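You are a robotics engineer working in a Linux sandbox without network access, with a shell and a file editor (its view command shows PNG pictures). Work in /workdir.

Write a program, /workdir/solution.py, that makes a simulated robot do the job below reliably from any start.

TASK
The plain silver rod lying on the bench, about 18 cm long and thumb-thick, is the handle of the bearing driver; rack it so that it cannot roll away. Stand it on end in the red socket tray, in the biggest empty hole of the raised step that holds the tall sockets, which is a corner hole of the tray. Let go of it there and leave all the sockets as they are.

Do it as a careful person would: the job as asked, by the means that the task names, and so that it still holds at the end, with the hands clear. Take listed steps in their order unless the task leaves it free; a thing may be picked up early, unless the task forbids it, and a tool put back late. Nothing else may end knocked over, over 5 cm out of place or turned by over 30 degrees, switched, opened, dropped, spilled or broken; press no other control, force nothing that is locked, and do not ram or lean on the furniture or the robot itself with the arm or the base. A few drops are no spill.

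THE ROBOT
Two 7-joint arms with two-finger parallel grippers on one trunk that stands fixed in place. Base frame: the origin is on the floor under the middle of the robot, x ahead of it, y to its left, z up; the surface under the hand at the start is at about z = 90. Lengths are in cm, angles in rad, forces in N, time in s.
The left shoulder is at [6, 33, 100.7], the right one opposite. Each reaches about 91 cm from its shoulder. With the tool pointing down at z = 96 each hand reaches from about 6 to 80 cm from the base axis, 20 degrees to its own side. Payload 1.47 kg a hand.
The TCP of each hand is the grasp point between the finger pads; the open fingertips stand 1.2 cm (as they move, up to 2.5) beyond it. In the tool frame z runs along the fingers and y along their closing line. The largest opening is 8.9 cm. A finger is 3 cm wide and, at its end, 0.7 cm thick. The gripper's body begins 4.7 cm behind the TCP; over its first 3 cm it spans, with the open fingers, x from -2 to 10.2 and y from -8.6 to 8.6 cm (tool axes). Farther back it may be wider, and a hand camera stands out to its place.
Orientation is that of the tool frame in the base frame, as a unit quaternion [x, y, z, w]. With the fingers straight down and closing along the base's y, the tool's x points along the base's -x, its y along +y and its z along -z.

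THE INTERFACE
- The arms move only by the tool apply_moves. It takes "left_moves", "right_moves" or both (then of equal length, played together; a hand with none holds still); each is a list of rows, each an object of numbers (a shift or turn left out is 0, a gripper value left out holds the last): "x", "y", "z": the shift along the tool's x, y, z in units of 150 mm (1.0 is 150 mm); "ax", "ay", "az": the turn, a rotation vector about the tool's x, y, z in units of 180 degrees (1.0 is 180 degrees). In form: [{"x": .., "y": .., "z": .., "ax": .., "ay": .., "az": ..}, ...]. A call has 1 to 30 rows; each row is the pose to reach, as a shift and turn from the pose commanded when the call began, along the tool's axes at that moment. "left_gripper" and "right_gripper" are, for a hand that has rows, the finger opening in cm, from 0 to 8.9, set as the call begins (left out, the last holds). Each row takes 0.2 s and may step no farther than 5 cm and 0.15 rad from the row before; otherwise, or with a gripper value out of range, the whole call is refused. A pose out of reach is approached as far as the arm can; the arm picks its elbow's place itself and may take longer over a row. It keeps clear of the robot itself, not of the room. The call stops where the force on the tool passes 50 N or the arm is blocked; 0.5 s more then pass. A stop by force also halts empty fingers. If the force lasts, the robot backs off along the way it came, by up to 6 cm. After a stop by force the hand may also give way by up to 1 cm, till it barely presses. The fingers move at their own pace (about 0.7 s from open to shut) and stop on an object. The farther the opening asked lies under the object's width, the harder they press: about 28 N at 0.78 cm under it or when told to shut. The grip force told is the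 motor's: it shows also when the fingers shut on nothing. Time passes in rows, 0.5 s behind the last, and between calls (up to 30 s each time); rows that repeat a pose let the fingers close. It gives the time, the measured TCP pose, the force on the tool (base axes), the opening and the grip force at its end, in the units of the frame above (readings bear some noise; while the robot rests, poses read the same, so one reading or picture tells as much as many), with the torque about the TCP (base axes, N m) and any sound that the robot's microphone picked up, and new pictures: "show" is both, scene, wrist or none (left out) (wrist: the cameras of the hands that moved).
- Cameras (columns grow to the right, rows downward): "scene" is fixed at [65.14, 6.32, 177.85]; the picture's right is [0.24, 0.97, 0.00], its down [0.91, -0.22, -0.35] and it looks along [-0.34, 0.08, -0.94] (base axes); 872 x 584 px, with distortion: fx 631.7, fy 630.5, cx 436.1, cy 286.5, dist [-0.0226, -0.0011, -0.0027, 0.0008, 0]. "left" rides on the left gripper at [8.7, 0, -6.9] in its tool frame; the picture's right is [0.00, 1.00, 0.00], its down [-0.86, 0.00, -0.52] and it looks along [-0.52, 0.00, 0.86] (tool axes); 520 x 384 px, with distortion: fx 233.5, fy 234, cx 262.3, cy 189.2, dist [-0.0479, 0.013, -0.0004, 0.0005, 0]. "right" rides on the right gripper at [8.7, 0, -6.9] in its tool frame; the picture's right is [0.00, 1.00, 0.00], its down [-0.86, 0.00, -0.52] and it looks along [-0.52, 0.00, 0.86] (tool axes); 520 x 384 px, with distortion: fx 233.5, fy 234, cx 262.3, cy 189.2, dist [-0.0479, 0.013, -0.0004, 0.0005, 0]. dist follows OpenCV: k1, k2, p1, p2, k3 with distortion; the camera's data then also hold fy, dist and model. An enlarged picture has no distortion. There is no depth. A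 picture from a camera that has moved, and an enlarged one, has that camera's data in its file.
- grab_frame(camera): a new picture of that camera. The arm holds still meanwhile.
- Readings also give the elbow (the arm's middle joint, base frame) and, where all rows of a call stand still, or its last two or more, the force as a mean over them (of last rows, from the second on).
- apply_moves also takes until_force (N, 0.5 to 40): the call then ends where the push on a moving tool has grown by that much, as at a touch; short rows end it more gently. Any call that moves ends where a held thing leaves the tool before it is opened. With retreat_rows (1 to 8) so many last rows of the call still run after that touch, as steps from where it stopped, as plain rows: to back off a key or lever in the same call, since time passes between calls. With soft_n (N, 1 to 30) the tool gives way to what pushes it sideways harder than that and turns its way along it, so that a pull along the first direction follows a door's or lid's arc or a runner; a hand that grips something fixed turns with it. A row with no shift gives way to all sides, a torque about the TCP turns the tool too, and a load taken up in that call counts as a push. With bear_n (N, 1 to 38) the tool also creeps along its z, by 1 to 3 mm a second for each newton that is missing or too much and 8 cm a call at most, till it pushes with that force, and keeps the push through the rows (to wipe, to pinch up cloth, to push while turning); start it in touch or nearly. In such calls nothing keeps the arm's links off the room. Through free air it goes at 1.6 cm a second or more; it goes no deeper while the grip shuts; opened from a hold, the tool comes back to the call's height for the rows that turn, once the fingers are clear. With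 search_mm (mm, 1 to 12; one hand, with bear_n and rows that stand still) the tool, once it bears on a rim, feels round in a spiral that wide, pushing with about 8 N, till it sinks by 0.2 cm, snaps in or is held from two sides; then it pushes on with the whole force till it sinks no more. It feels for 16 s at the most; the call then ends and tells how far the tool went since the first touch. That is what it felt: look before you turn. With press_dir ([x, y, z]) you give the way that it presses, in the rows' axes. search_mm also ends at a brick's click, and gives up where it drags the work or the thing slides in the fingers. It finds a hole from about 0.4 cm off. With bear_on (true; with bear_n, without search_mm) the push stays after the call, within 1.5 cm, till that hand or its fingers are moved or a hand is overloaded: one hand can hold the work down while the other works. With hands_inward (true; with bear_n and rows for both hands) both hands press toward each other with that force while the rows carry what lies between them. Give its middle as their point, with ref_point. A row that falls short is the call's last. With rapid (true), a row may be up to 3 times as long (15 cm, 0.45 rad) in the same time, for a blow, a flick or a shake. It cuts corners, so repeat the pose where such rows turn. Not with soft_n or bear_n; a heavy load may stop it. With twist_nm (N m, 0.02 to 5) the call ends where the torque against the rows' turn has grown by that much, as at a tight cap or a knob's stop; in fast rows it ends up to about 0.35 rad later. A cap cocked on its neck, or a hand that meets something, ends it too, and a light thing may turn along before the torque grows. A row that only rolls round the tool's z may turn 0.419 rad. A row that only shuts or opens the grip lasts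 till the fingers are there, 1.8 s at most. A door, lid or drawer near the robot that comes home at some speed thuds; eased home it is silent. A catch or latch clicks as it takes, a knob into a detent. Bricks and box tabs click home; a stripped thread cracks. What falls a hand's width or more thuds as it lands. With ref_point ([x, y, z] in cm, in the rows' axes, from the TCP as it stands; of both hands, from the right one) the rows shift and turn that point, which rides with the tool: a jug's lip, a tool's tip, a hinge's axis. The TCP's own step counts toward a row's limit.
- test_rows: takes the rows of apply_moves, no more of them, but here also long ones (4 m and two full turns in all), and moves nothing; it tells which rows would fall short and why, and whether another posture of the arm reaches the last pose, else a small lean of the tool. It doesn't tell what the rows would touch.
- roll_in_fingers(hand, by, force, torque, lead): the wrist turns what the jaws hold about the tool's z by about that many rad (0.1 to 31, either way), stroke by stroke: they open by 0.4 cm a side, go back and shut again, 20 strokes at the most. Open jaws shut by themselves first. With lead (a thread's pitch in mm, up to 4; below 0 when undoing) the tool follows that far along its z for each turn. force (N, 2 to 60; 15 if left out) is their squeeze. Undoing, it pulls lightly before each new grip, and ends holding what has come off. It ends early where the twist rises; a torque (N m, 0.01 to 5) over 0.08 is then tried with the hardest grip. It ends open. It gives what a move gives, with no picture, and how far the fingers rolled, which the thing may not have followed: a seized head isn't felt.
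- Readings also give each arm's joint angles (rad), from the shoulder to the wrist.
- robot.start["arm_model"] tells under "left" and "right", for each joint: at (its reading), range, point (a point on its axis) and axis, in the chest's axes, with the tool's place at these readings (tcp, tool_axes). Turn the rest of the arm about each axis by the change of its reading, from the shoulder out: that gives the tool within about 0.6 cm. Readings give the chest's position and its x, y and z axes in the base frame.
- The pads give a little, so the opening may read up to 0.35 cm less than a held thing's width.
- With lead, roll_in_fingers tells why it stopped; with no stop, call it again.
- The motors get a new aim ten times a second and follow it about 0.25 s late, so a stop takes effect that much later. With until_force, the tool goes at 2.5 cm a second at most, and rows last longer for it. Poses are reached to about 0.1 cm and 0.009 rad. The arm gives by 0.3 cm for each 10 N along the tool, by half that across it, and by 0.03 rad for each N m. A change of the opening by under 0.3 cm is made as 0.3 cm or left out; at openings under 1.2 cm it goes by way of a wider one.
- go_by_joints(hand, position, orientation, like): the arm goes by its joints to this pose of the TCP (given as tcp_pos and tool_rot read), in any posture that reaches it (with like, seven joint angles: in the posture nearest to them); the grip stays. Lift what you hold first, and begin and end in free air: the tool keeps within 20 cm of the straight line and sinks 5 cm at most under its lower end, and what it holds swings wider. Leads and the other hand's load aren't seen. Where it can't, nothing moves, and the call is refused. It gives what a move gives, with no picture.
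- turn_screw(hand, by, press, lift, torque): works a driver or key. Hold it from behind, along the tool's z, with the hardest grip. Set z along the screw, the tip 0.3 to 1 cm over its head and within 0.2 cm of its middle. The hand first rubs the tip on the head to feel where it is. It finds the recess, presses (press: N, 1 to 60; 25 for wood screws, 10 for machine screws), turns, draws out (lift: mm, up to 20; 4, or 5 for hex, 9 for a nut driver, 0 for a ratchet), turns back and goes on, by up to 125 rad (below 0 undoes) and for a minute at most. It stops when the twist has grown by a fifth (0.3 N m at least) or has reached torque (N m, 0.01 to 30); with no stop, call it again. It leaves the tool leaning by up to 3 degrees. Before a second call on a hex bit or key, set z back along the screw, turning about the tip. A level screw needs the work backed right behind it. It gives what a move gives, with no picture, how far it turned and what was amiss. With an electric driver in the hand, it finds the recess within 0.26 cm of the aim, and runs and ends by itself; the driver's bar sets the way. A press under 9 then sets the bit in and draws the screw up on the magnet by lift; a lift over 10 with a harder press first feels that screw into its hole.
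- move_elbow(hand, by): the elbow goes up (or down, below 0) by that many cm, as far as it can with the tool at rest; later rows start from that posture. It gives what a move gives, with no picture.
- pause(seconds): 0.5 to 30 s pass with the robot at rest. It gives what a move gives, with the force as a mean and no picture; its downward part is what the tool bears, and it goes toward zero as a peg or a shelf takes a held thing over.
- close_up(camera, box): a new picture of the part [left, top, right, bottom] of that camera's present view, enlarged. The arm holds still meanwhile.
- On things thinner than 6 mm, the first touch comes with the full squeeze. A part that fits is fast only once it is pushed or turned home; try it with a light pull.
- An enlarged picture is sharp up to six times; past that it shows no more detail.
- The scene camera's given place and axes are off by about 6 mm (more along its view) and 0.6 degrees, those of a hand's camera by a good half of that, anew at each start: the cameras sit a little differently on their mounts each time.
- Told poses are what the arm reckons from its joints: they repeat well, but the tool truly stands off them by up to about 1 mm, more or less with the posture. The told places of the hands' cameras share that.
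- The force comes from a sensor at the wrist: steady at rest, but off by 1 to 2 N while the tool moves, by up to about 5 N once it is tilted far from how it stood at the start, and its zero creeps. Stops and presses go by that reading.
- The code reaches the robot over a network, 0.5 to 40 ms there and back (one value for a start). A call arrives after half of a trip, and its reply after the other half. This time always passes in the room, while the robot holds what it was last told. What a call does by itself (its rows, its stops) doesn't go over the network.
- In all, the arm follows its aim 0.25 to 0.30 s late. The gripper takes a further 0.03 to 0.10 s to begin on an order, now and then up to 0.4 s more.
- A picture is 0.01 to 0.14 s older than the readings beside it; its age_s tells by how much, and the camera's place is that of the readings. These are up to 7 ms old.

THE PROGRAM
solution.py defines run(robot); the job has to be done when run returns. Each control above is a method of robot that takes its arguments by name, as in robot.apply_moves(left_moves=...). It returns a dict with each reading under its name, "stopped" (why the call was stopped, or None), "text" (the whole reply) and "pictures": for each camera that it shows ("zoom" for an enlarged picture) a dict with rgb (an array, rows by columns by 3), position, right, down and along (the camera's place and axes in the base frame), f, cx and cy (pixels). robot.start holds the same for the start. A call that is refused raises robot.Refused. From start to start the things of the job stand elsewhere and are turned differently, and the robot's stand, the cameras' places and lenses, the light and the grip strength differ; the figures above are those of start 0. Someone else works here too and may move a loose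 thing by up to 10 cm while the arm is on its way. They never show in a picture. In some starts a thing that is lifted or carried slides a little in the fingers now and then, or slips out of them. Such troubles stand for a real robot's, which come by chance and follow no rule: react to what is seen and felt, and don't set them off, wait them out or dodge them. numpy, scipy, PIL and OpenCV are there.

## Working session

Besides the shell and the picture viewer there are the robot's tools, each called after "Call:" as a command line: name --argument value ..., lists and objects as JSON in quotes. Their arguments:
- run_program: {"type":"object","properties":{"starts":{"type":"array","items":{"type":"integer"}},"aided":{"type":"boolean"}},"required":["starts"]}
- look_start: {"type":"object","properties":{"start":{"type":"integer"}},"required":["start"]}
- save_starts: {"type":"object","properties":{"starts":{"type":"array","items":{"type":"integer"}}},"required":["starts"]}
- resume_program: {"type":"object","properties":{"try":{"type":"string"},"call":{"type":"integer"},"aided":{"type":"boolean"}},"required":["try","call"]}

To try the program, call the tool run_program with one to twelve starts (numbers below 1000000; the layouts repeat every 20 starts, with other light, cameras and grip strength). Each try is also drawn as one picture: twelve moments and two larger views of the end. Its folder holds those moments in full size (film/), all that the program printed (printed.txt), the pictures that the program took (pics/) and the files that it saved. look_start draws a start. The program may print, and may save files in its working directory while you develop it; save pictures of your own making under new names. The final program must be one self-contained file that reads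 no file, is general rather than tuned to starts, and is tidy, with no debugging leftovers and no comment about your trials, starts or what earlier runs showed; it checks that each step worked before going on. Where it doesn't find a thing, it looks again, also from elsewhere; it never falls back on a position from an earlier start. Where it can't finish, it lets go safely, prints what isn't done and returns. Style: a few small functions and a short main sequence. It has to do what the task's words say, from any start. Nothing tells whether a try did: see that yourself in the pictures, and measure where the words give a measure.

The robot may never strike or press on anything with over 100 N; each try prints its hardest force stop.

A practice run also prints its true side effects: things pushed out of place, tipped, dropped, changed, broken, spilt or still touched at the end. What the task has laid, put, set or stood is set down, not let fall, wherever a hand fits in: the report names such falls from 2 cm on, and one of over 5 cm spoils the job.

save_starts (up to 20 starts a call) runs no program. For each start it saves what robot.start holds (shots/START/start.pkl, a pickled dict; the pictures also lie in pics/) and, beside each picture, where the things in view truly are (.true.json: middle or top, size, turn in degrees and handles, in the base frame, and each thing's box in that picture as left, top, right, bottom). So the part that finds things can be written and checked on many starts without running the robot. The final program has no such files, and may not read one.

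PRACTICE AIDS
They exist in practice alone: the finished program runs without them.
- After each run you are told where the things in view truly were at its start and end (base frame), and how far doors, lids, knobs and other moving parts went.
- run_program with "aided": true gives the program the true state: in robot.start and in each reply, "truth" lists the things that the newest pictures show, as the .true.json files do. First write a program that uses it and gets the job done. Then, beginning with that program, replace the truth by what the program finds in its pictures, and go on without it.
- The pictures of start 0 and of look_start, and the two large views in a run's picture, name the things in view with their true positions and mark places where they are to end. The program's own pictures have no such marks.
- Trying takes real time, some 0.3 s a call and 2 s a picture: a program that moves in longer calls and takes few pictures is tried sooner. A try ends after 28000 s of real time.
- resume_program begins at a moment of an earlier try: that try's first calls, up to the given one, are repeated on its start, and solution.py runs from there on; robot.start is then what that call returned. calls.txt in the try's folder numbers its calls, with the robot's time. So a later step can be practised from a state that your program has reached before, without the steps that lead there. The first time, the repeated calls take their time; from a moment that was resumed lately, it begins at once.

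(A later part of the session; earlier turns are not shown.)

View /workdir/w/m2.png

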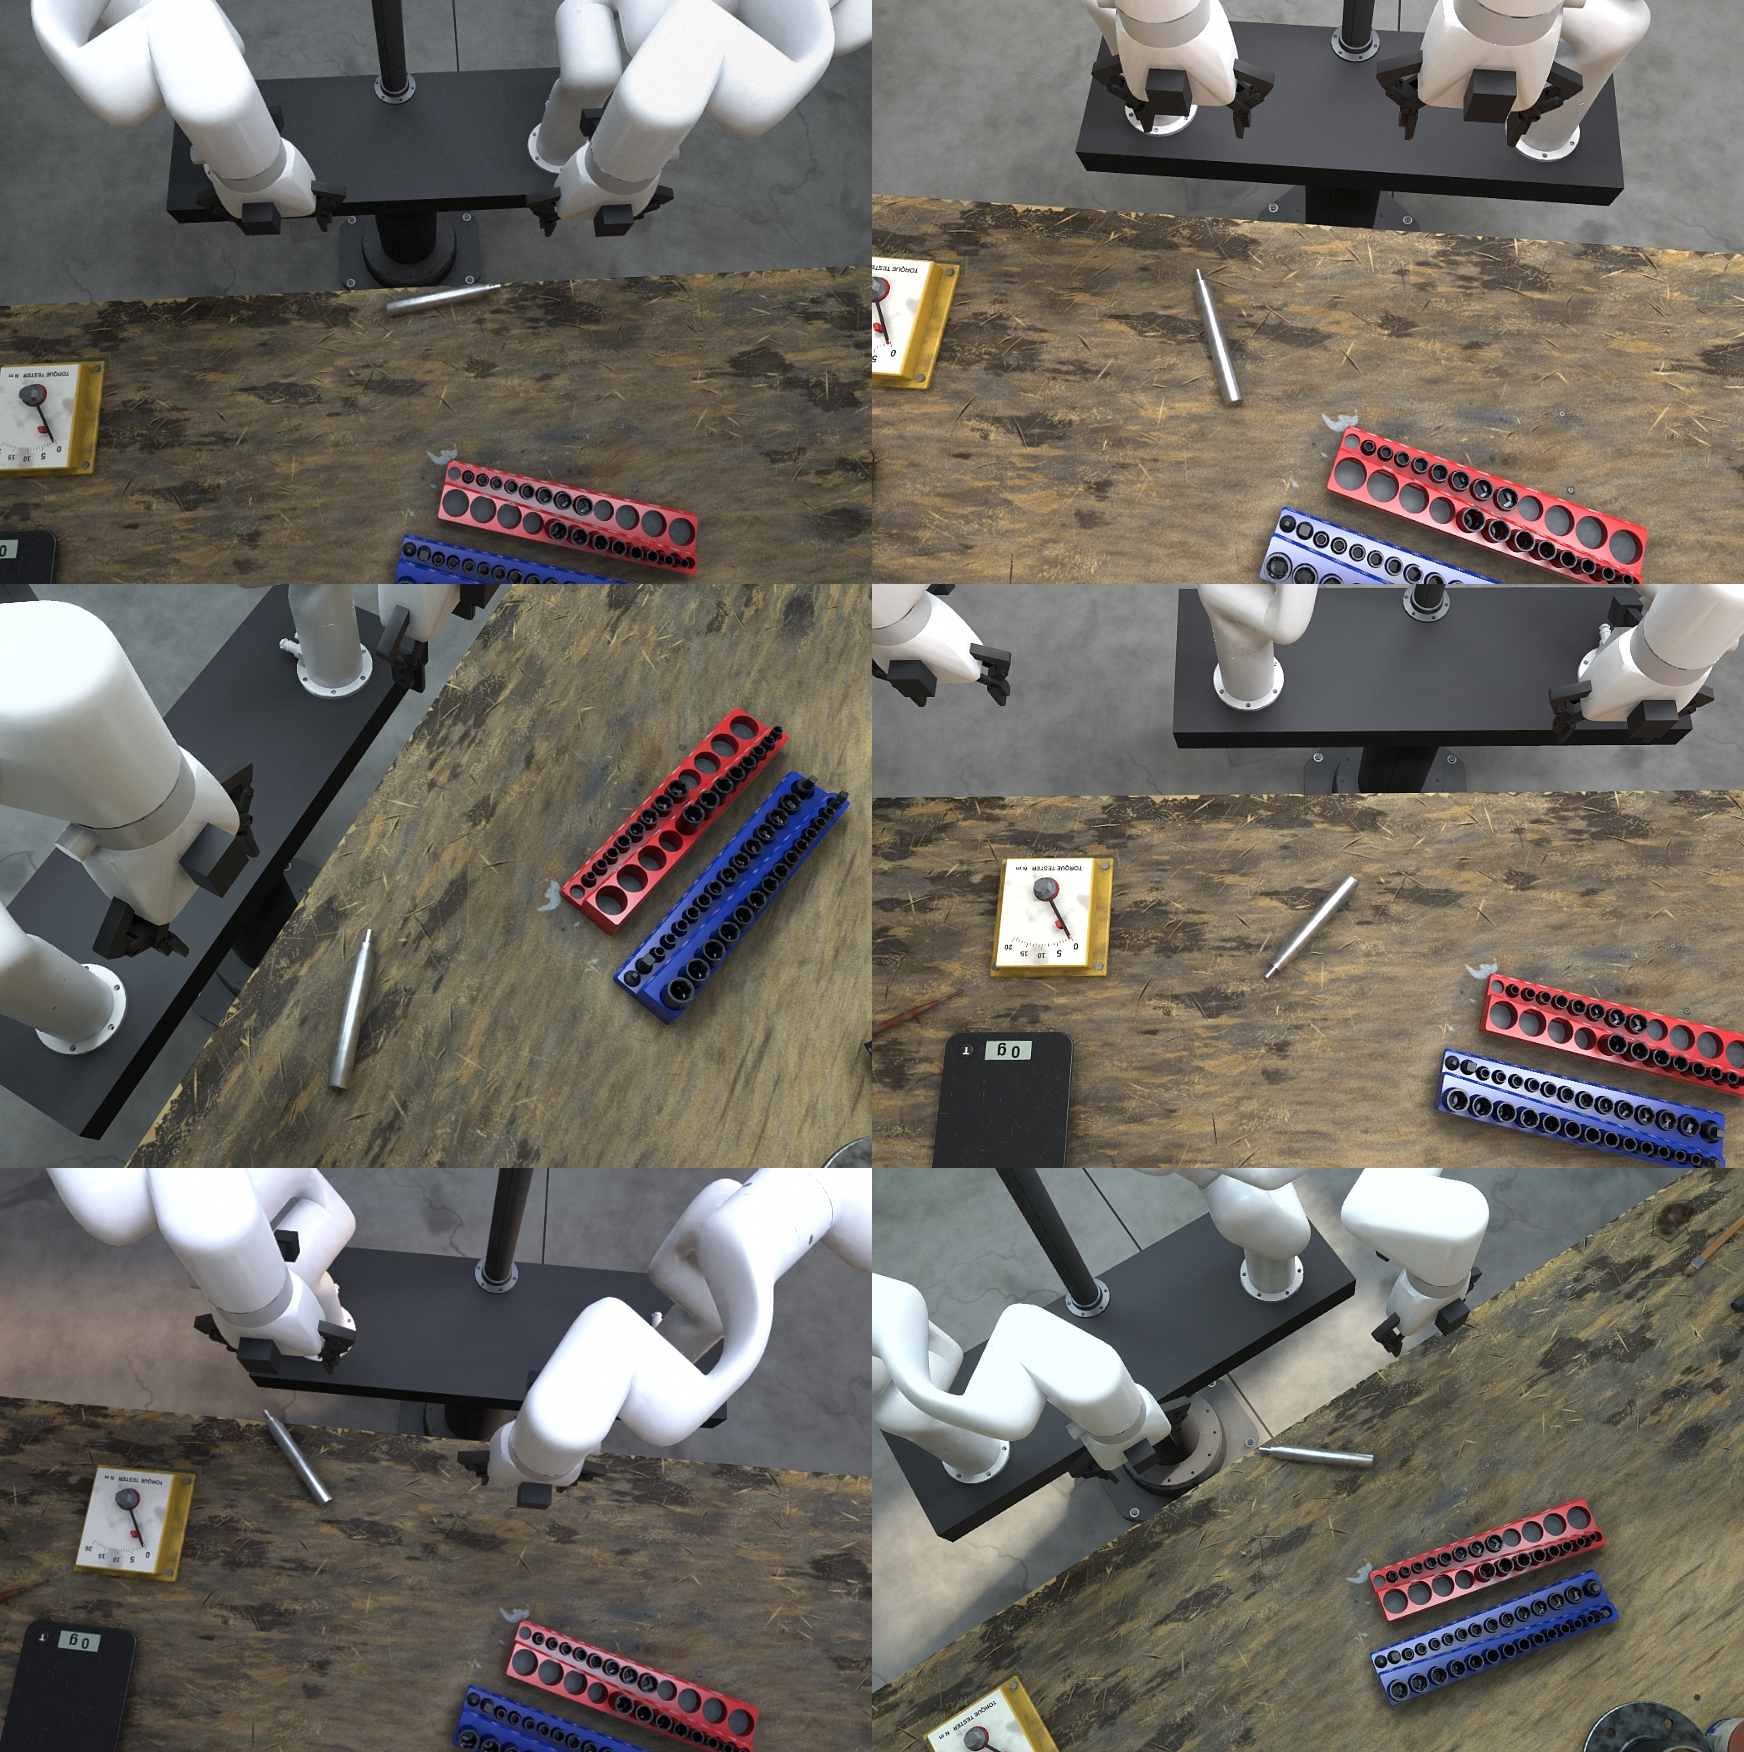

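```bash
cd /workdir; cat > solution.py <<'E'
import numpy as np
from scipy.spatial.transform import Rotation as Rot

SHOULDER = {"left": np.array([6., 33.]), "right": np.array([6., -33.])}
SIDE = {"left": 1, "right": -1}
UP = np.array([0., 0., 1.])

def wrap(a): return (a + np.pi) % (2*np.pi) - np.pi
def unit(a): return np.array([np.cos(a), np.sin(a), 0.])
def frame(yaw, pitch):
    return Rot.from_euler("ZYX", [yaw, -pitch, np.pi]).as_matrix()

class Arm:
    def __init__(s, robot, name, last):
        s.robot, s.name, s.last = robot, name, last
    def get(s, k): return np.array(s.last[f"{s.name}_{k}"])
    @property
    def pos(s): return s.get("tcp_pos")
    @property
    def rot(s): return Rot.from_quat(s.get("tool_rot")).as_matrix()
    def bearing(s, p):
        d = np.array(p[:2]) - SHOULDER[s.name]
        return np.arctan2(d[1], d[0])
    def angles(s):
        R = s.rot
        yaw = np.arctan2(R[0,1], -R[1,1])
        near = s.bearing(s.pos) + SIDE[s.name]*s.get("joint angles")[6]
        yaw = near + wrap(yaw - near)
        return yaw, np.arctan2(R[:,2] @ unit(yaw), -R[2,2])
    def rows(s, poses):
        p0, R0 = s.pos, s.rot
        out = []
        for p, R in poses:
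            v = np.r_[R0.T @ (p - p0)/15, Rot.from_matrix(R0.T @ R).as_rotvec()/np.pi]
            out.append(dict(zip(("x","y","z","ax","ay","az"), map(float, v))))
        return out
    def go(s, pos, yaw=None, pitch=None, grip=None, step=4.0, turn=0.13, **kw):
        a0 = np.array(s.angles()); p0 = s.pos
        a1 = np.array([a0[0] if yaw is None else yaw, a0[1] if pitch is None else pitch])
        n = int(max(np.linalg.norm(pos - p0)/step, np.linalg.norm(a1-a0)/turn)) + 1
        path = [(p0 + (pos-p0)*t, frame(*(a0 + (a1-a0)*t))) for t in np.arange(1, n+1)/n]
        for k in range(0, n, 22):
            args = {f"{s.name}_moves": s.rows(path[k:k+22]), **kw}
            if grip is not None: args[f"{s.name}_gripper"] = grip
            r = s.robot.apply_moves(**args)
            s.last.update(r)
            if r["stopped"]: print("STOP", r["stopped"]); break
        print(s.name, "t", r["t"], "go", np.round(pos,2), np.round(np.degrees(a1)), "err", np.round(s.pos-pos,2), np.round(np.degrees(s.angles()-a1),1), "q", s.get("joint angles"), "F", s.get("contact_force"), s.get("torque"), "w", s.get("gripper_width"), s.get("gripper_force"))
        return r

def thing(r, name):
    for t in r["truth"] if isinstance(r["truth"], list) else r["truth"]["things"]:
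        if name in t["name"]: return t

def run(robot):
    last = dict(robot.start)
    print(str(robot.start["truth"])[:600])
    rod = thing(robot.start, "handle"); hole = np.array(thing(robot.start, "hole")["top"])
    c = np.array(rod["centre"]); yaw = np.radians(rod["yaw"])
    name = min(SHOULDER, key=lambda n: np.linalg.norm(c[:2]-SHOULDER[n]))
    arm = Arm(robot, name, last); other = Arm(robot, "left" if name == "right" else "right", last)
    other.go(np.array([32, 45*SIDE[other.name], 120.]))
    th = np.radians(25)
    b = arm.bearing(c); yaw = b + wrap(yaw-b); u = unit(yaw)
    g = c + 0.5*u; g[2] = 93.2
    arm.go(g + 20*UP + 3*u, yaw, 0, show="wrist")
    arm.go(g + 8*UP, yaw, -th, grip=6.0, show="wrist")
    r = robot.grab_frame(camera="scene"); rod = thing(r, "handle"); print(rod)
    r = arm.go(g, yaw, -th, step=1.5, until_force=8, show="wrist"); print(r["text"])
    r = arm.go(g, yaw, -th, grip=0, show="wrist"); print(r["text"])
    r = arm.go(g + 5*UP, yaw, -th, step=1.5, show="wrist"); print(thing(r, "handle"))
    b = arm.bearing(hole)
    mid = hole - 20*unit(b); mid[2] = 107
    arm.go(g + 12*UP, yaw, 0, show="wrist")
    arm.go(mid, b, 0, show="wrist")
    r = arm.go(mid, b, np.pi/2-th, show="both"); print(thing(r, "handle"))
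    top = hole - 2.0*unit(b); top[2] = 90.4 + 9.7 + 3.4 + 2
    arm.go(top + 3*UP - 8*unit(b), show="wrist")
    r = arm.go(top, show="both"); print(thing(r, "handle"))
    s = SIDE[other.name]
    look = b - s*np.pi/2
    p = np.radians(70)
    cam = hole - 27*unit(look); cam[2] = 118
    other.go(cam - frame(look, p) @ [8.7, 0, -6.9], look, p, show="both")
    r = arm.go(top - 6*UP, step=0.5, until_force=5, show="both"); print(r["text"], thing(r, "handle"))
    robot.grab_frame(camera=other.name)
    r = arm.go(arm.pos, grip=5, show="wrist")
    arm.go(arm.pos - 10*unit(b) + 2*UP, step=2, show="both")
    robot.grab_frame(camera=other.name)
E
```

```text
(no output)
```

Call:
run_program --starts '[0]' --aided true

```text
start 0: the program ran to its end; ended at 34 s after 18 calls; force stops 0; side effects: none; picture: runs/002_start0/film.png
truly, at the start (base frame, cm): driver handle middle [35.1, 4.8, 91.2], turned -106.0 degrees; red tray back row 1 hole top [62.7, 12.3, 90.4], turned -105.0 degrees; short socket middle [61.0, 20.5, 91.7], turned -139.0 degrees; short socket middle [61.8, 22.6, 91.8], turned -35.0 degrees; short socket middle [60.4, 18.4, 91.7], turned -107.0 degrees; short socket middle [62.5, 25.0, 91.8], turned -109.0 degrees; short socket middle [59.9, 16.4, 91.7], turned -131.0 degrees; short socket middle [63.3, 27.6, 91.8], turned -105.0 degrees; short socket middle [59.3, 14.4, 91.7], turned -111.0 degrees; short socket middle [64.1, 30.4, 91.8], turned -103.0 degrees; deep socket middle [66.9, 25.8, 93.5], turned -85.0 degrees; socket tray middle [65.4, 28.2, 91.9], turned -105.0 degrees; deep socket middle [67.8, 28.5, 93.5], turned -113.0 degrees; deep socket middle [68.7, 31.2, 93.5], turned -83.0 degrees; deep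 socket middle [69.4, 33.6, 93.5], turned 65.0 degrees; deep socket middle [70.2, 35.8, 93.5], turned 25.0 degrees
truly, at the end (base frame, cm): driver handle middle [38.1, -1.2, 91.2], turned -105.0 degrees; red tray back row 1 hole top [62.7, 12.3, 90.4], turned -105.0 degrees; short socket middle [59.3, 14.4, 91.7], turned -111.0 degrees; short socket middle [59.9, 16.4, 91.7], turned -131.0 degrees; short socket middle [60.4, 18.4, 91.7], turned -107.0 degrees; short socket middle [61.0, 20.5, 91.7], turned -139.0 degrees; short socket middle [61.8, 22.6, 91.8], turned -35.0 degrees; short socket middle [62.5, 25.0, 91.8], turned -109.0 degrees; short socket middle [63.3, 27.6, 91.8], turned -105.0 degrees; deep socket middle [66.9, 25.8, 93.5], turned -85.0 degrees; socket tray middle [65.4, 28.2, 91.9], turned -105.0 degrees; short socket middle [64.1, 30.4, 91.8], turned -103.0 degrees; large drive adapter middle [69.3, 7.5, 92.2], turned -62.0 degrees; deep socket middle [67.8, 28.5, 93.5], turned -113.0 degrees; short socket middle [70.6, 11.5, 91.7], turned 16.0 degrees; short socket middle [70.1, 9.5, 91.7], turned -152.0 degrees
truly, parts that move: tester hex turns from 0 (shut) to 60 (open) degrees: 0 at the start, 0 to 0 on the way, 0 at the end; red peak pointer turns from 0 (shut) to 62 (open) degrees: 0 at the start, 0 to 0 on the way, 0 at the end
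 [ 43.91  19.16 107.  ] [-20.  65.] err [-0.08  0.    0.  ] [ 0.1 -0.4] q [ 0.236 -0.777 -0.112  2.964 -0.716 -0.209  0.545] F [ 1.7 -2.6 -1.9] [ 0.08 -0.12  0.25] w 0.0 21.3
{'name': 'driver handle', 'centre': [38.1, -1.2, 91.2], 'size': [18.4, 2.4, 2.4], 'yaw': -105.0, 'tilt': 25, 'foot_top_z': [89.6, 92.8]}
left t 20.7 go [ 53.31  15.73 108.5 ] [-20.  65.] err [ 0.12 -0.01 -0.04] [-0.1 -0.1] q [ 0.054 -0.354  0.134  2.648 -0.56  -0.332  0.508] F [ 1.  -2.6 -1.6] [ 0.09 -0.15  0.27] w 0.0 21.5
left t 22.6 go [ 60.82  12.99 105.5 ] [-20.  65.] err [-0.09  0.03  0.11] [-0.1  0.1] q [-0.272 -0.035  0.606  2.457 -0.052 -0.417  0.052] F [ 1.4 -2.7 -1.7] [ 0.1  -0.13  0.27] w 0.0 20.7
{'name': 'driver handle', 'centre': [38.1, -1.2, 91.2], 'size': [18.4, 2.4, 2.4], 'yaw': -105.0, 'tilt': 25, 'foot_top_z': [89.6, 92.8]}
right t 27.0 go [ 54.64  -9.77 107.46] [70. 70.] err [ 0.02 -0.01 -0.03] [0.  0.1] q [ 1.122 -0.202 -0.911  2.248  1.398  0.831 -1.997] F [-0.1 -0.2 -0.2] [0.08 0.   0.02] w 8.87 0.0
left t 30.2 go [60.82 12.99 99.5 ] [-20.  65.] err [-0.01 -0.02 -0.01] [-0.1  0.1] q [-0.201  0.159  0.602  2.487  0.138 -0.616 -0.171] F [ 1.3 -2.3 -1.9] [ 0.06 -0.16  0.22] w 0.0 21.1
t: 30.2
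left_tcp_pos: [60.81, 12.97, 99.49]
left_tool_rot: [0.832, -0.146, 0.527, 0.094]
left_contact_force: [1.3, -2.3, -1.9]
left_torque: [0.06, -0.16, 0.22]
left_gripper_width: 0.0
left_gripper_force: 21.1
left_joint angles: [-0.201, 0.159, 0.602, 2.487, 0.138, -0.616, -0.171]
left_elbow: [15.3, 31.9, 128.91]
right_tcp_pos: [54.64, -9.77, 107.46]
right_tool_rot: [0.671, 0.47, 0.47, -0.329]
right_contact_force: [-0.1, -0.2, 0.0]
right_torque: [0.07, 0.0, 0.02]
right_gripper_width: 8.87
right_gripper_force: 0.0
right_joint angles: [1.122, -0.204, -0.911, 2.248, 1.398, 0.829, -1.998]
right_elbow: [8.49, -37.29, 129.99]
left joints allow a turn about the tool's z of: [2.967, -5.411]
chest position: [-0.02, -0.01, 100.68]
chest axes: [[1.0, 0.0, 0.0], [0.0, 1.0, 0.0], [0.0, 0.0, 1.0]] {'name': 'driver handle', 'centre': [38.1, -1.2, 91.2], 'size': [18.4, 2.4, 2.4], 'yaw': -105.0, 'tilt': 25, 'foot_top_z': [89.6, 92.8]}
left t 31.8 go [60.81 12.97 99.49] [-20.  65.] err [ 0.09 -0.03  0.  ] [-0.1  0. ] q [-0.199  0.162  0.602  2.484  0.14  -0.614 -0.175] F [ 1.3 -2.5 -1.9] [ 0.07 -0.16  0.25] w 5.0 0.0
left t 33.5 go [ 51.51  16.37 101.49] [-20.  65.] err [-0.09 -0.06 -0.05] [-0.  -0.1] q [-0.29  -0.269  0.532  2.815 -0.293 -0.606  0.309] F [ 1.5 -2.4 -1.9] [ 0.07 -0.15  0.22] w 5.0 0.1
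```

```bash
cd /workdir; head -c 4500 runs/002_start0/printed.txt | cut -c1-330; ls runs/002_start0 runs/002_start0/pics | tr '\n' ' '; cat runs/002_start0/calls.txt | cut -c1-150
```

```text
[{'name': 'driver handle', 'centre': [35.1, 4.8, 91.2], 'size': [18.4, 2.4, 2.4], 'yaw': -106.0, 'tilt': 0, 'foot_top_z': [90.0, 92.4]}, {'name': 'red tray back row 1 hole', 'top': [62.7, 12.3, 90.4], 'size': [3.7, 3.7], 'yaw': -105.0}, {'name': 'short socket', 'centre': [61.0, 20.5, 91.7], 'size': [1.9, 1.9, 2.7], 'yaw': -139.0
right t 2.8 go [ 32. -45. 120.] [180.  -0.] err [ 0.1   0.   -0.09] [0.2 0.1] q [ 0.922 -0.845 -0.618  1.803 -0.497  2.026 -2.897] F [ 0.3 -0.1  0. ] [0.03 0.04 0.01] w 8.87 0.1
left t 5.4 go [ 34.14   1.44 113.2 ] [-106.    0.] err [ 0.04 -0.07  0.09] [-0.  -0.2] q [ 1.318 -0.173 -0.417  1.733 -0.072  1.574 -0.944] F [ 0.  -0.2  0.2] [ 0.03  0.01 -0.01] w 8.87 0.0
left t 6.8 go [ 34.96   4.32 101.2 ] [-106.  -25.] err [ 0.03  0.01 -0.14] [0.1 0.2] q [ 1.304 -0.028 -0.326  1.948 -0.339  1.511 -0.798] F [ 0.7  0.3 -0.1] [-0.03  0.1   0.03] w 5.99 0.0
{'name': 'driver handle', 'centre': [35.1, 4.8, 91.2], 'size': [18.4, 2.4, 2.4], 'yaw': -106.0, 'tilt': 0, 'foot_top_z': [90.0, 92.4]}
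STOP stopped in row 6 (left hand): the force on the tool changed by as much as was asked; the commanded pose now lies on the row's line, as far along as the tool got
left t 10.5 go [34.96  4.32 93.2 ] [-106.  -25.] err [ 0.08 -0.09  1.59] [-0.   0.2] q [ 1.276  0.024 -0.314  2.07  -0.335  1.342 -0.763] F [0.2 0.2 2.4] [-0.06 -0.01  0.02] w 6.05 0.3
t: 10.5
left_tcp_pos: [35.04, 4.23, 94.79]
left_tool_rot: [-0.588, 0.78, 0.128, 0.172]
left_contact_force: [0.2, 0.2, 2.4]
left_torque: [-0.06, -0.01, 0.02]
left_gripper_width: 6.05
left_gripper_force: 0.3
left_joint angles: [1.276, 0.024, -0.314, 2.07, -0.335, 1.342, -0.763]
left_elbow: [9.21, 27.99, 129.9]
right_tcp_pos: [32.09, -45.0, 119.94]
right_tool_rot: [0.0, 1.0, 0.001, 0.001]
right_contact_force: [-0.2, -0.3, 0.0]
right_torque: [0.05, -0.02, 0.0]
right_gripper_width: 8.87
right_gripper_force: 0.1
right_joint angles: [0.92, -0.843, -0.614, 1.803, -0.497, 2.026, -2.897]
right_elbow: [-3.1, -50.01, 123.4]
left joints allow a turn about the tool's z of: [2.269, -3.665]
chest position: [-0.03, -0.01, 100.68]
chest axes: [[1.0, 0.0, 0.0001], [0.0, 1.0, 0.0], [-0.0001, 0.0, 1.0]]
stopped in row 6 (left hand): the force on the tool changed by as much as was asked; the commanded pose now lies on the row's line, as far along as the tool got
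left t 11.4 go [34.96  4.32 93.2 ] [-106.  -25.] err [-0.11  0.06 -0.09] [ 0.  -0.4] q [ 1.272  0.044 -0.311  2.1   -0.337  1.306 -0.75 ] F [ 0.7  0.4 -0.2] [-0.05  0.09  0.03] w 0.0 21.3
t: 11.4
left_tcp_pos: [34.85, 4.38, 93.11]
left_tool_rot: [-0.587, 0.779, 0.133, 0.175]
left_contact_force: [0.7, 0.4, -0.2]
left_torque: [-0.05, 0.09, 0.03]
left_gripper_width: 0.0
left_gripper_force: 21.3
left_joint angles: [1.272, 0.044, -0.311, 2.1, -0.337, 1.306, -0.75]
left_elbow: [9.41, 27.51, 129.8]
right_tcp_pos: [32.1, -44.99, 119.94]
right_tool_rot: [0.0, 1.0, 0.001, 0.001]
right_contact_force: [0.0, -0.2, 0.1]
right_torque: [0.03, 0.0, 0.0]
right_gripper_width: 8.87
right_gripper_force: 0.1
right_joint angles: [0.92, -0.843, -0.614, 1.803, -0.497, 2.026, -2.897]
right_elbow: [-3.1, -50.01, 123.4]
left joints allow a turn about the tool's z of: [2.269, -3.665]
chest position: [-0.02, -0.01, 100.68]
chest axes: [[1.0, 0.0, 0.0], [0.0, 1.0, 0.0], [0.0, 0.0, 1.0]]
left t 12.8 go [34.96  4.32 98.2 ] [-106.  -25.] err [0.01 0.02 0.11] [-0.2  0.5] q [ 1.264 -0.014 -0.295  2.009 -0.333  1.435 -0.787] F [ 1.1  0.6 -0.1] [-0.08  0.14  0.04] w 0.0 21.2
{'name': 'driver handle', 'centre': [38.1, -1.2, 91.2], 'size': [18.4, 2.4, 2.4], 'yaw': -105.0, 'tilt': 25, 'foot_top_z': [89.6, 92.8]}
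left t 14.2 go [ 34.96   4.32 105.2 ] [-106.    0.] err [ 0.02 -0.1  -0.03] [ 0.1 -0.5] q [ 1.204 -0.255 -0.37   2.042 -0.099  1.346 -0.981] F [-0.1 -0.2 -0.1] [ 0.03 -0.01 -0.01] w 0.0 20.7
left t 17.1 go [ 43.91  19.16 107.  ] [-20.   0.] err [ 0.01  0.07 -0.09] [-0.1  0.2] q [ 0.86  -0.291 -0.442  2.018 -0.119  1.386  0.105] F [-0.1 -0.2  0. ] [ 0.03 -0.02 -0.01] w 0.0 21.4
left t 19.5 go [ 43.91  19.16 107.  ] [-20.  65.] err [-0.08  0.    0.  ] [ 0.1 -0.4] q [ 0.236 -0.777 -0.112  2.964 -0.716 -0.209  0.545] F [ 1.7 -2.6 -1.9] [ 0.08 -0.12  0.25] w 0.0 21.3
{'name': 'driver handle', 'centre': [38.
runs/002_start0: calls.txt film film.png pics printed.txt solution.py  runs/002_start0/pics: 000_left.json 000_left.png 000_right.json 000_right.png 000_scene.json 000_scene.png 002_left.json 002_left.png 004_left.json 004_left.png 005_scene.json 005_scene.png 006_left.json 006_left.png 007_left.json 007_left.png 008_left.json 008_left.png 010_left.json 010_left.png 011_left.json 011_left.png 012_left.json 012_left.png 012_scene.json 012_scene.png 013_left.json 013_left.png 014_left.json 014_left.png 014_scene.json 014_scene.png 015_right.json 015_right.png 015_scene.json 015_scene.png 016_left.json 016_left.png 016_scene.json 016_scene.png 017_right.json 017_right.png 018_left.json 018_left.png 019_left.json 019_left.png 019_scene.json 019_scene.png 020_right.json 020_right.png 1 2.8 s apply_moves
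2 5.4 s apply_moves
3 6.8 s apply_moves
4 6.9 s grab_frame
5 10.5 s apply_moves
6 11.4 s apply_moves
7 12.8 s apply_moves
8 14.2 s apply_moves
9 17.1 s apply_moves
10 19.5 s apply_moves
11 20.7 s apply_moves
12 22.6 s apply_moves
13 27.0 s apply_moves
14 30.2 s apply_moves
15 30.3 s grab_frame
16 31.8 s apply_moves
17 33.5 s apply_moves
18 33.6 s grab_frame
```

View /workdir/runs/002_start0/film.png

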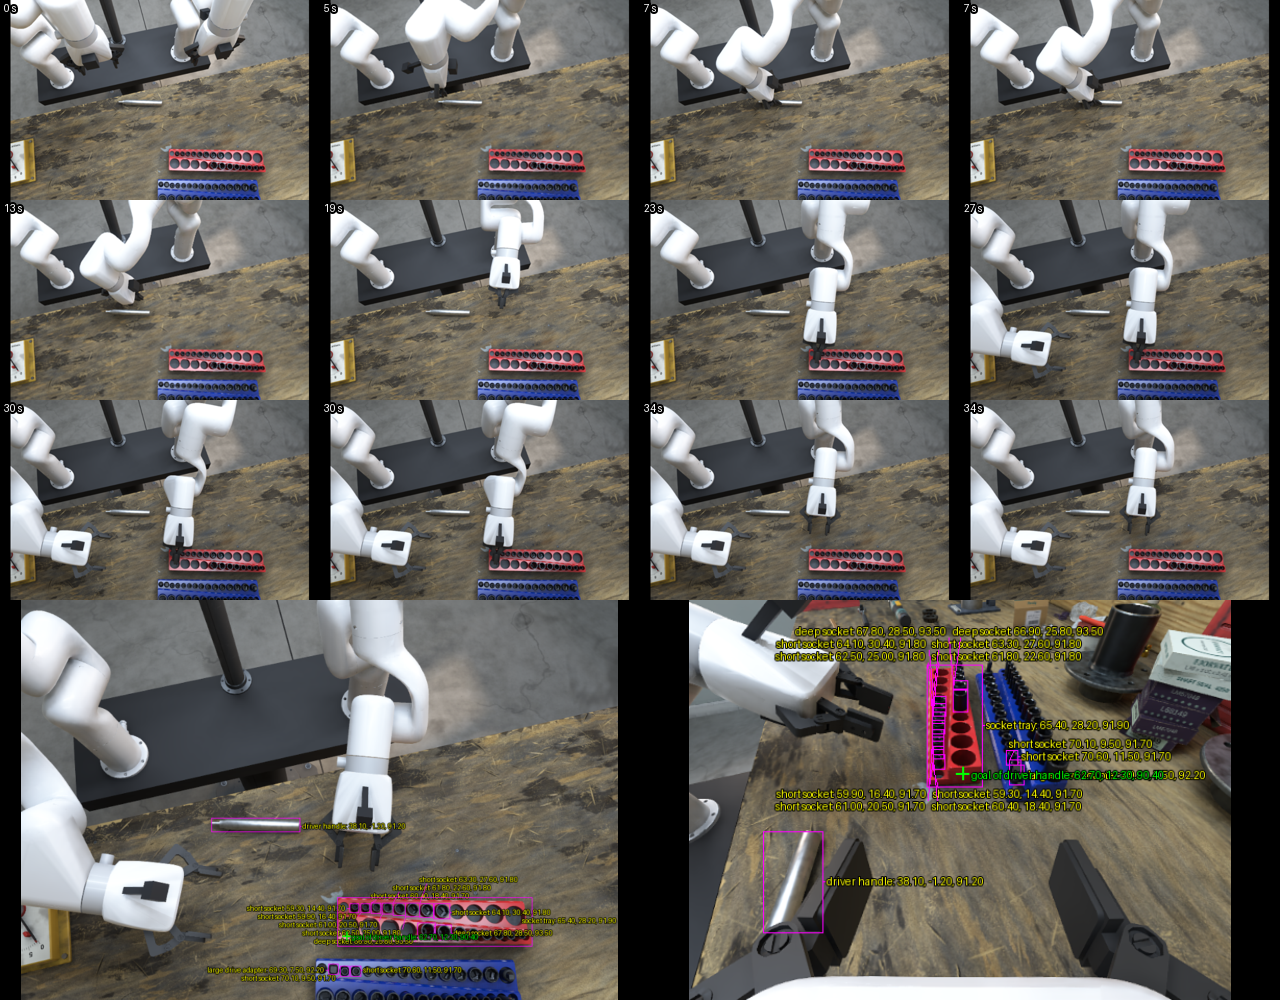

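```bash
cd /workdir; cat > w/mont.py <<'E'
import sys,cv2,numpy as np
out=sys.argv[1]; cols=int(sys.argv[2]); W=int(sys.argv[3]); ims=[]
for f in sys.argv[4:]:
    im=cv2.imread(f); h=int(W*384/520); s=min(W/im.shape[1],h/im.shape[0])
    im=cv2.resize(im,None,fx=s,fy=s,interpolation=cv2.INTER_AREA if s<1 else cv2.INTER_CUBIC)
    c=np.zeros((h,W,3),np.uint8); c[:im.shape[0],:im.shape[1]]=im[:h,:W]
    p=f.split('/'); cv2.putText(c,(p[1] if len(p)>2 else '')+' '+p[-1][:-4],(3,12),0,0.42,(0,255,255),1); ims.append(c)
while len(ims)%cols: ims.append(np.zeros_like(ims[0]))
cv2.imwrite(out,np.vstack([np.hstack(ims[i:i+cols]) for i in range(0,len(ims),cols)]))
E
P=runs/002_start0/pics; python3 w/mont.py w/a.png 3 520 $P/002_left.png $P/004_left.png $P/006_left.png $P/007_left.png $P/013_left.png $P/014_left.png
```

```text
(no output)
```

View /workdir/w/a.png

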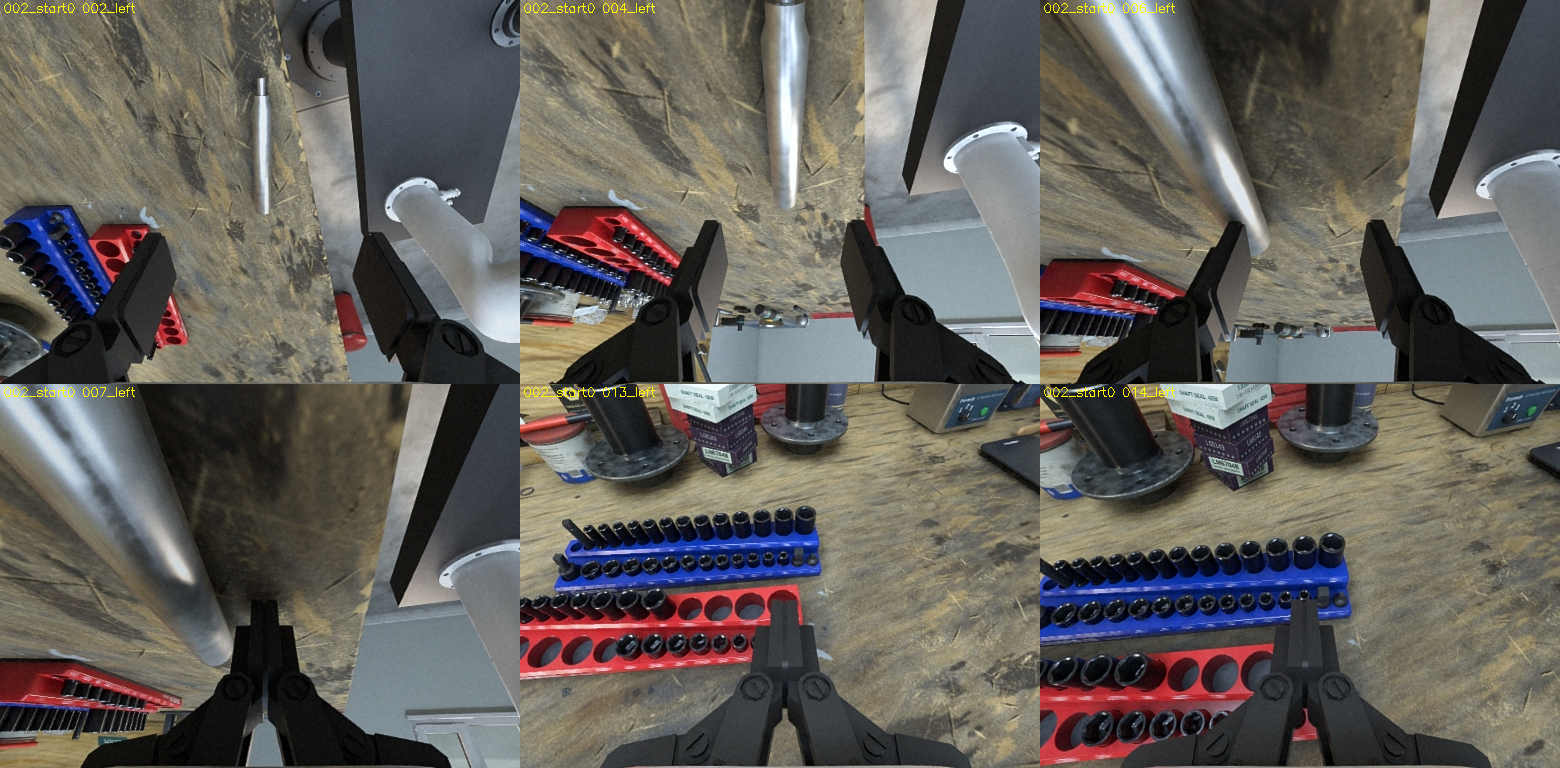

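```bash
cd /workdir; python3 - <<'E'
s=open('solution.py').read()
s=s[:s.index('def run(robot)')]
s=s.replace('''        print(s.name, "t", r["t"], "go"''','''        log(s.name, "t", r["t"], "go"''')
s+='''
LOG = open("log.txt", "w")
def log(*a): print(*a, file=LOG, flush=True)

def inhand(arm, r, tag):
    t = thing(r, "handle")
    if t: log("   IN", tag, np.round(arm.rot.T @ (np.array(t["centre"]) - arm.pos), 2), t)
    else: log("   IN", tag, None)

def run(robot):
    last = dict(robot.start)
    rod = thing(robot.start, "handle"); hole = np.array(thing(robot.start, "hole")["top"])
    c = np.array(rod["centre"])
    name = min(SHOULDER, key=lambda n: np.linalg.norm(c[:2]-SHOULDER[n]))
    arm = Arm(robot, name, last); other = Arm(robot, "left" if name == "right" else "right", last)
    other.go(np.array([32, 45*SIDE[other.name], 120.]))
    th = np.radians(25)
    for attempt in range(3):
        c = np.array(rod["centre"]); yaw = np.radians(rod["yaw"])
        b = arm.bearing(c); yaw = b + wrap(yaw-b); u = unit(yaw)
        g = c + 0.3*u; g[2] = 93.1
        arm.go(g + 18*UP, yaw, 0, show="wrist")
        moved = False
        for h in (10, 6, 3.5, 0):
            r = arm.go(g + h*UP, yaw, -th, grip=6.0, show="wrist", **({"until_force": 6} if h < 3 else {}))
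            rod = thing(r, "handle") or thing(robot.grab_frame(camera="scene"), "handle")
            if np.linalg.norm(np.array(rod["centre"]) - c) > 0.5:
                log("MOVED at h", h, c, rod); moved = True
                arm.go(g + 10*UP)
                break
        if not moved: break
    r = arm.go(g, yaw, -th, grip=0)
    r = arm.go(g, yaw, -th, grip=0, show="wrist"); inhand(arm, r, "shut")
    r = arm.go(g + 3*UP, yaw, -th, step=1.5, show="wrist"); inhand(arm, r, "lift")
    b = arm.bearing(hole)
    mid = hole - 18*unit(b); mid[2] = 105
    r = arm.go(g + 10*UP, yaw, 0); inhand(arm, r, "up")
    r = arm.go(mid, b, 0, show="wrist"); inhand(arm, r, "mid")
    r = arm.go(mid, b, np.pi/2-th, show="wrist"); inhand(arm, r, "upright")
    s = SIDE[other.name]
    look = b - s*np.pi/2
    p = np.radians(75)
    cam = hole - 24*unit(look) - 4*unit(b); cam[2] = 116
    r = other.go(cam - frame(look, p) @ [8.7, 0, -6.9], look, p, show="wrist"); inhand(arm, r, "watch")
    t = thing(r, "handle")
    off = np.array(t["centre"]) - arm.pos
    hole = np.array(thing(r, "hole")["top"])
    top = hole - off + (9.2 + 3.4 + 1.5)*UP
    r = arm.go(top, show="wrist"); inhand(arm, r, "top")
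    robot.grab_frame(camera=other.name)
    r = arm.go(top - 6*UP, step=0.5, until_force=5, show="wrist"); inhand(arm, r, "down")
    robot.grab_frame(camera=other.name)
    r = arm.go(arm.pos, grip=5)
    r = arm.go(arm.pos - 10*unit(b) + 2*UP, step=2, show="wrist"); inhand(arm, r, "end")
    robot.grab_frame(camera=other.name)
'''
open('solution.py','w').write(s)
E
```

```text
(no output)
```

Call:
run_program --starts '[0,1,2,4]' --aided true

```text
start 0: the program ran to its end; ended at 42 s after 27 calls; force stops 0; side effects: none; picture: runs/003_start0/film.png
truly, at the start (base frame, cm): driver handle middle [35.1, 4.8, 91.2], turned -106.0 degrees; red tray back row 1 hole top [62.7, 12.3, 90.4], turned -105.0 degrees; short socket middle [61.0, 20.5, 91.7], turned -139.0 degrees; short socket middle [61.8, 22.6, 91.8], turned -35.0 degrees; short socket middle [60.4, 18.4, 91.7], turned -107.0 degrees; short socket middle [62.5, 25.0, 91.8], turned -109.0 degrees; short socket middle [59.9, 16.4, 91.7], turned -131.0 degrees; short socket middle [63.3, 27.6, 91.8], turned -105.0 degrees; short socket middle [59.3, 14.4, 91.7], turned -111.0 degrees; short socket middle [64.1, 30.4, 91.8], turned -103.0 degrees; deep socket middle [66.9, 25.8, 93.5], turned -85.0 degrees; socket tray middle [65.4, 28.2, 91.9], turned -105.0 degrees; deep socket middle [67.8, 28.5, 93.5], turned -113.0 degrees; deep socket middle [68.7, 31.2, 93.5], turned -83.0 degrees; deep socket middle [69.4, 33.6, 93.5], turned 65.0 degrees; deep socket middle [70.2, 35.8, 93.5], turned 25.0 degrees
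truly, at the end (base frame, cm): driver handle middle [62.7, 12.4, 99.6], turned 4.0 degrees; red tray back row 1 hole top [62.7, 12.3, 90.4], turned -105.0 degrees; short socket middle [59.3, 14.4, 91.7], turned -111.0 degrees; short socket middle [59.9, 16.4, 91.7], turned -131.0 degrees; short socket middle [60.4, 18.4, 91.7], turned -107.0 degrees; short socket middle [61.0, 20.5, 91.7], turned -139.0 degrees; short socket middle [61.8, 22.6, 91.8], turned -35.0 degrees; short socket middle [62.5, 25.0, 91.8], turned -109.0 degrees; short socket middle [63.3, 27.6, 91.8], turned -105.0 degrees; deep socket middle [66.9, 25.8, 93.5], turned -85.0 degrees; socket tray middle [65.4, 28.2, 91.9], turned -105.0 degrees; short socket middle [64.1, 30.4, 91.8], turned -103.0 degrees; deep socket middle [67.8, 28.5, 93.5], turned -113.0 degrees; large drive adapter middle [69.3, 7.5, 92.2], turned -62.0 degrees; short socket middle [70.6, 11.5, 91.7], turned 16.0 degrees; short socket middle [71.2, 13.7, 91.7], turned 66.0 degrees
truly, parts that move: tester hex turns from 0 (shut) to 60 (open) degrees: 0 at the start, 0 to 0 on the way, 0 at the end; red peak pointer turns from 0 (shut) to 62 (open) degrees: 0 at the start, 0 to 0 on the way, 0 at the end
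STOP stopped in row 13 (left hand): the force on the tool changed by as much as was asked; the commanded pose now lies on the row's line, as far along as the tool got

start 1: the program ran to its end; ended at 42 s after 21 calls; force stops 0; side effects: none; picture: runs/003_start1/film.png
truly, at the start (base frame, cm): driver handle middle [53.0, 3.6, 91.2], turned 105.0 degrees; red tray back row 1 hole top [72.7, 2.3, 90.4], turned -105.0 degrees; short socket middle [70.4, 8.4, 91.7], turned -107.0 degrees; short socket middle [69.9, 6.4, 91.7], turned -131.0 degrees; short socket middle [71.0, 10.5, 91.7], turned -139.0 degrees; short socket middle [69.3, 4.4, 91.7], turned -111.0 degrees; short socket middle [71.8, 12.6, 91.8], turned -35.0 degrees; short socket middle [72.5, 15.0, 91.8], turned -109.0 degrees; short socket middle [73.3, 17.6, 91.8], turned -105.0 degrees
truly, at the end (base frame, cm): driver handle middle [72.7, 2.3, 99.6], turned -16.0 degrees; red tray back row 1 hole top [72.7, 2.3, 90.4], turned -105.0 degrees; short socket middle [69.9, 6.4, 91.7], turned -131.0 degrees; short socket middle [69.3, 4.4, 91.7], turned -111.0 degrees; short socket middle [70.4, 8.4, 91.7], turned -107.0 degrees; short socket middle [71.0, 10.5, 91.7], turned -139.0 degrees; short socket middle [71.8, 12.6, 91.8], turned -35.0 degrees; short socket middle [72.5, 15.0, 91.8], turned -109.0 degrees; short socket middle [73.3, 17.6, 91.8], turned -105.0 degrees; deep socket middle [76.9, 15.8, 93.5], turned -85.0 degrees; socket tray middle [75.4, 18.2, 91.9], turned -105.0 degrees; short socket middle [74.1, 20.4, 91.8], turned -103.0 degrees; deep socket middle [77.8, 18.5, 93.5], turned -113.0 degrees; short socket middle [81.2, 3.7, 91.7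], turned 66.0 degrees; short socket middle [80.6, 1.5, 91.7], turned 16.0 degrees; large drive adapter middle [79.3, -2.5, 92.2], turned -62.0 degrees
truly, parts that move: tester hex turns from 0 (shut) to 60 (open) degrees: 0 at the start, 0 to 0 on the way, 0 at the end; red peak pointer turns from 0 (shut) to 62 (open) degrees: 0 at the start, 0 to 0 on the way, 0 at the end
STOP stopped in row 12 (left hand): the force on the tool changed by as much as was asked; the commanded pose now lies on the row's line, as far along as the tool got

start 2: the program ran to its end; ended at 37 s after 20 calls; force stops 0; side effects: none; picture: runs/003_start2/film.png
truly, at the start (base frame, cm): driver handle middle [48.1, -19.7, 91.2], turned 115.0 degrees; red tray back row 1 hole top [67.7, 2.3, 90.4], turned -105.0 degrees; tester hex middle [50.3, -58.8, 95.0], turned to 0.0 degrees (shut 0.0, open 60.0); short socket middle [64.3, 4.4, 91.7], turned -111.0 degrees; red peak pointer middle [54.8, -56.7, 94.6], turned to 0.0 degrees (shut 0.0, open 62.0); short socket middle [64.9, 6.4, 91.7], turned -131.0 degrees; short socket middle [65.4, 8.4, 91.7], turned -107.0 degrees; short socket middle [66.0, 10.5, 91.7], turned -139.0 degrees; short socket middle [66.8, 12.6, 91.8], turned -35.0 degrees; short socket middle [67.5, 15.0, 91.8], turned -109.0 degrees; short socket middle [68.3, 17.6, 91.8], turned -105.0 degrees; short socket middle [69.1, 20.4, 91.8], turned -103.0 degrees; deep socket middle [71.9, 15.8, 93.5], turned -85.0 degrees; socket tray middle [70.4, 18.2, 91.9], turned -105.0 degrees; deep socket middle [72.8, 18.5, 93.5], turned -113.0 degrees
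truly, at the end (base frame, cm): driver handle middle [47.7, -19.2, 91.2], turned 115.0 degrees; red tray back row 1 hole top [67.7, 2.3, 90.4], turned -105.0 degrees; short socket middle [66.8, 12.6, 91.8], turned -35.0 degrees; short socket middle [67.5, 15.0, 91.8], turned -109.0 degrees; short socket middle [66.0, 10.5, 91.7], turned -139.0 degrees; short socket middle [68.3, 17.6, 91.8], turned -105.0 degrees; short socket middle [65.4, 8.4, 91.7], turned -107.0 degrees; short socket middle [69.1, 20.4, 91.8], turned -103.0 degrees; short socket middle [64.9, 6.4, 91.7], turned -131.0 degrees; deep socket middle [71.9, 15.8, 93.5], turned -85.0 degrees; short socket middle [64.3, 4.4, 91.7], turned -111.0 degrees; socket tray middle [70.4, 18.2, 91.9], turned -105.0 degrees; deep socket middle [72.8, 18.5, 93.5], turned -113.0 degrees; deep socket middle [73.6, 21.2, 93.5], turned -83.0 degrees; deep socket middle [74.4, 23.6, 93.5], turned 65.0 degrees; deep socket middle [75.2, 25.8, 93.5], turned 25.0 degrees
truly, parts that move: tester hex turns from 0 (shut) to 60 (open) degrees: 0 at the start, 0 to 0 on the way, 0 at the end; red peak pointer turns from 0 (shut) to 62 (open) degrees: 0 at the start, 0 to 0 on the way, 0 at the end
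STOP stopped in row 4 (right hand): the held thing left the tool; the commanded pose is now the measured one

start 4: the program ran to its end; ended at 41 s after 21 calls; force stops 0; side effects: none; picture: runs/003_start4/film.png
truly, at the start (base frame, cm): driver handle middle [61.6, -38.0, 91.2], turned 124.0 degrees; red tray back row 1 hole top [72.7, 2.3, 90.4], turned -105.0 degrees; tester hex middle [55.2, -58.9, 95.0], turned to 0.0 degrees (shut 0.0, open 60.0); vice screw bar middle [34.0, -96.0, 94.6], turned to 0.0 degrees (shut 0.0, open 200.0); vice jaw middle [41.0, -96.0, 97.0], slid to 0.0 (shut 0.0, open 8.0); red peak pointer middle [59.8, -56.7, 94.6], turned to 0.0 degrees (shut 0.0, open 62.0); short socket middle [69.3, 4.4, 91.7], turned -111.0 degrees; short socket middle [69.9, 6.4, 91.7], turned -131.0 degrees; short socket middle [70.4, 8.4, 91.7], turned -107.0 degrees; short socket middle [71.0, 10.5, 91.7], turned -139.0 degrees; short socket middle [71.8, 12.6, 91.8], turned -35.0 degrees
truly, at the end (base frame, cm): driver handle middle [72.7, 2.3, 99.6], turned -15.0 degrees; red tray back row 1 hole top [72.7, 2.3, 90.4], turned -105.0 degrees; short socket middle [69.3, 4.4, 91.7], turned -111.0 degrees; short socket middle [69.9, 6.4, 91.7], turned -131.0 degrees; short socket middle [70.4, 8.4, 91.7], turned -107.0 degrees; short socket middle [72.5, 15.0, 91.8], turned -109.0 degrees; short socket middle [71.8, 12.6, 91.8], turned -35.0 degrees; short socket middle [71.0, 10.5, 91.7], turned -139.0 degrees; small drive adapter middle [78.7, -4.5, 91.7], turned -64.0 degrees; short socket middle [73.3, 17.6, 91.8], turned -105.0 degrees; large drive adapter middle [79.3, -2.5, 92.2], turned -62.0 degrees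; short socket middle [74.1, 20.4, 91.8], turned -103.0 degrees; short socket middle [80.1, -0.5, 91.7], turned -152.0 degrees; deep socket middle [76.9, 15.8, 93.5], turned -85.0 degrees; short socket middle [80.6, 1.5, 91.7], turned 16.0 degrees; socket tray middle [75.4, 18.2, 91.9], turned -105.0 degrees
truly, parts that move: tester hex turns from 0 (shut) to 60 (open) degrees: 0 at the start, 0 to 0 on the way, 0 at the end; vice screw bar turns from 0 (shut) to 200 (open) degrees: 0 at the start, 0 to 0 on the way, 0 at the end; vice jaw slides from 0 (shut) to 80 (open) mm: 0 at the start, 0 to 0 on the way, 0 at the end; red peak pointer turns from 0 (shut) to 62 (open) degrees: 0 at the start, 0 to 0 on the way, 0 at the end; parts scale tare button slides from 0 (shut) to 2 (open) mm: -0 at the start, -0 to -0 on the way, -0 at the end
STOP stopped in row 12 (right hand): the force on the tool changed by as much as was asked; the commanded pose now lies on the row's line, as far along as the tool got
```

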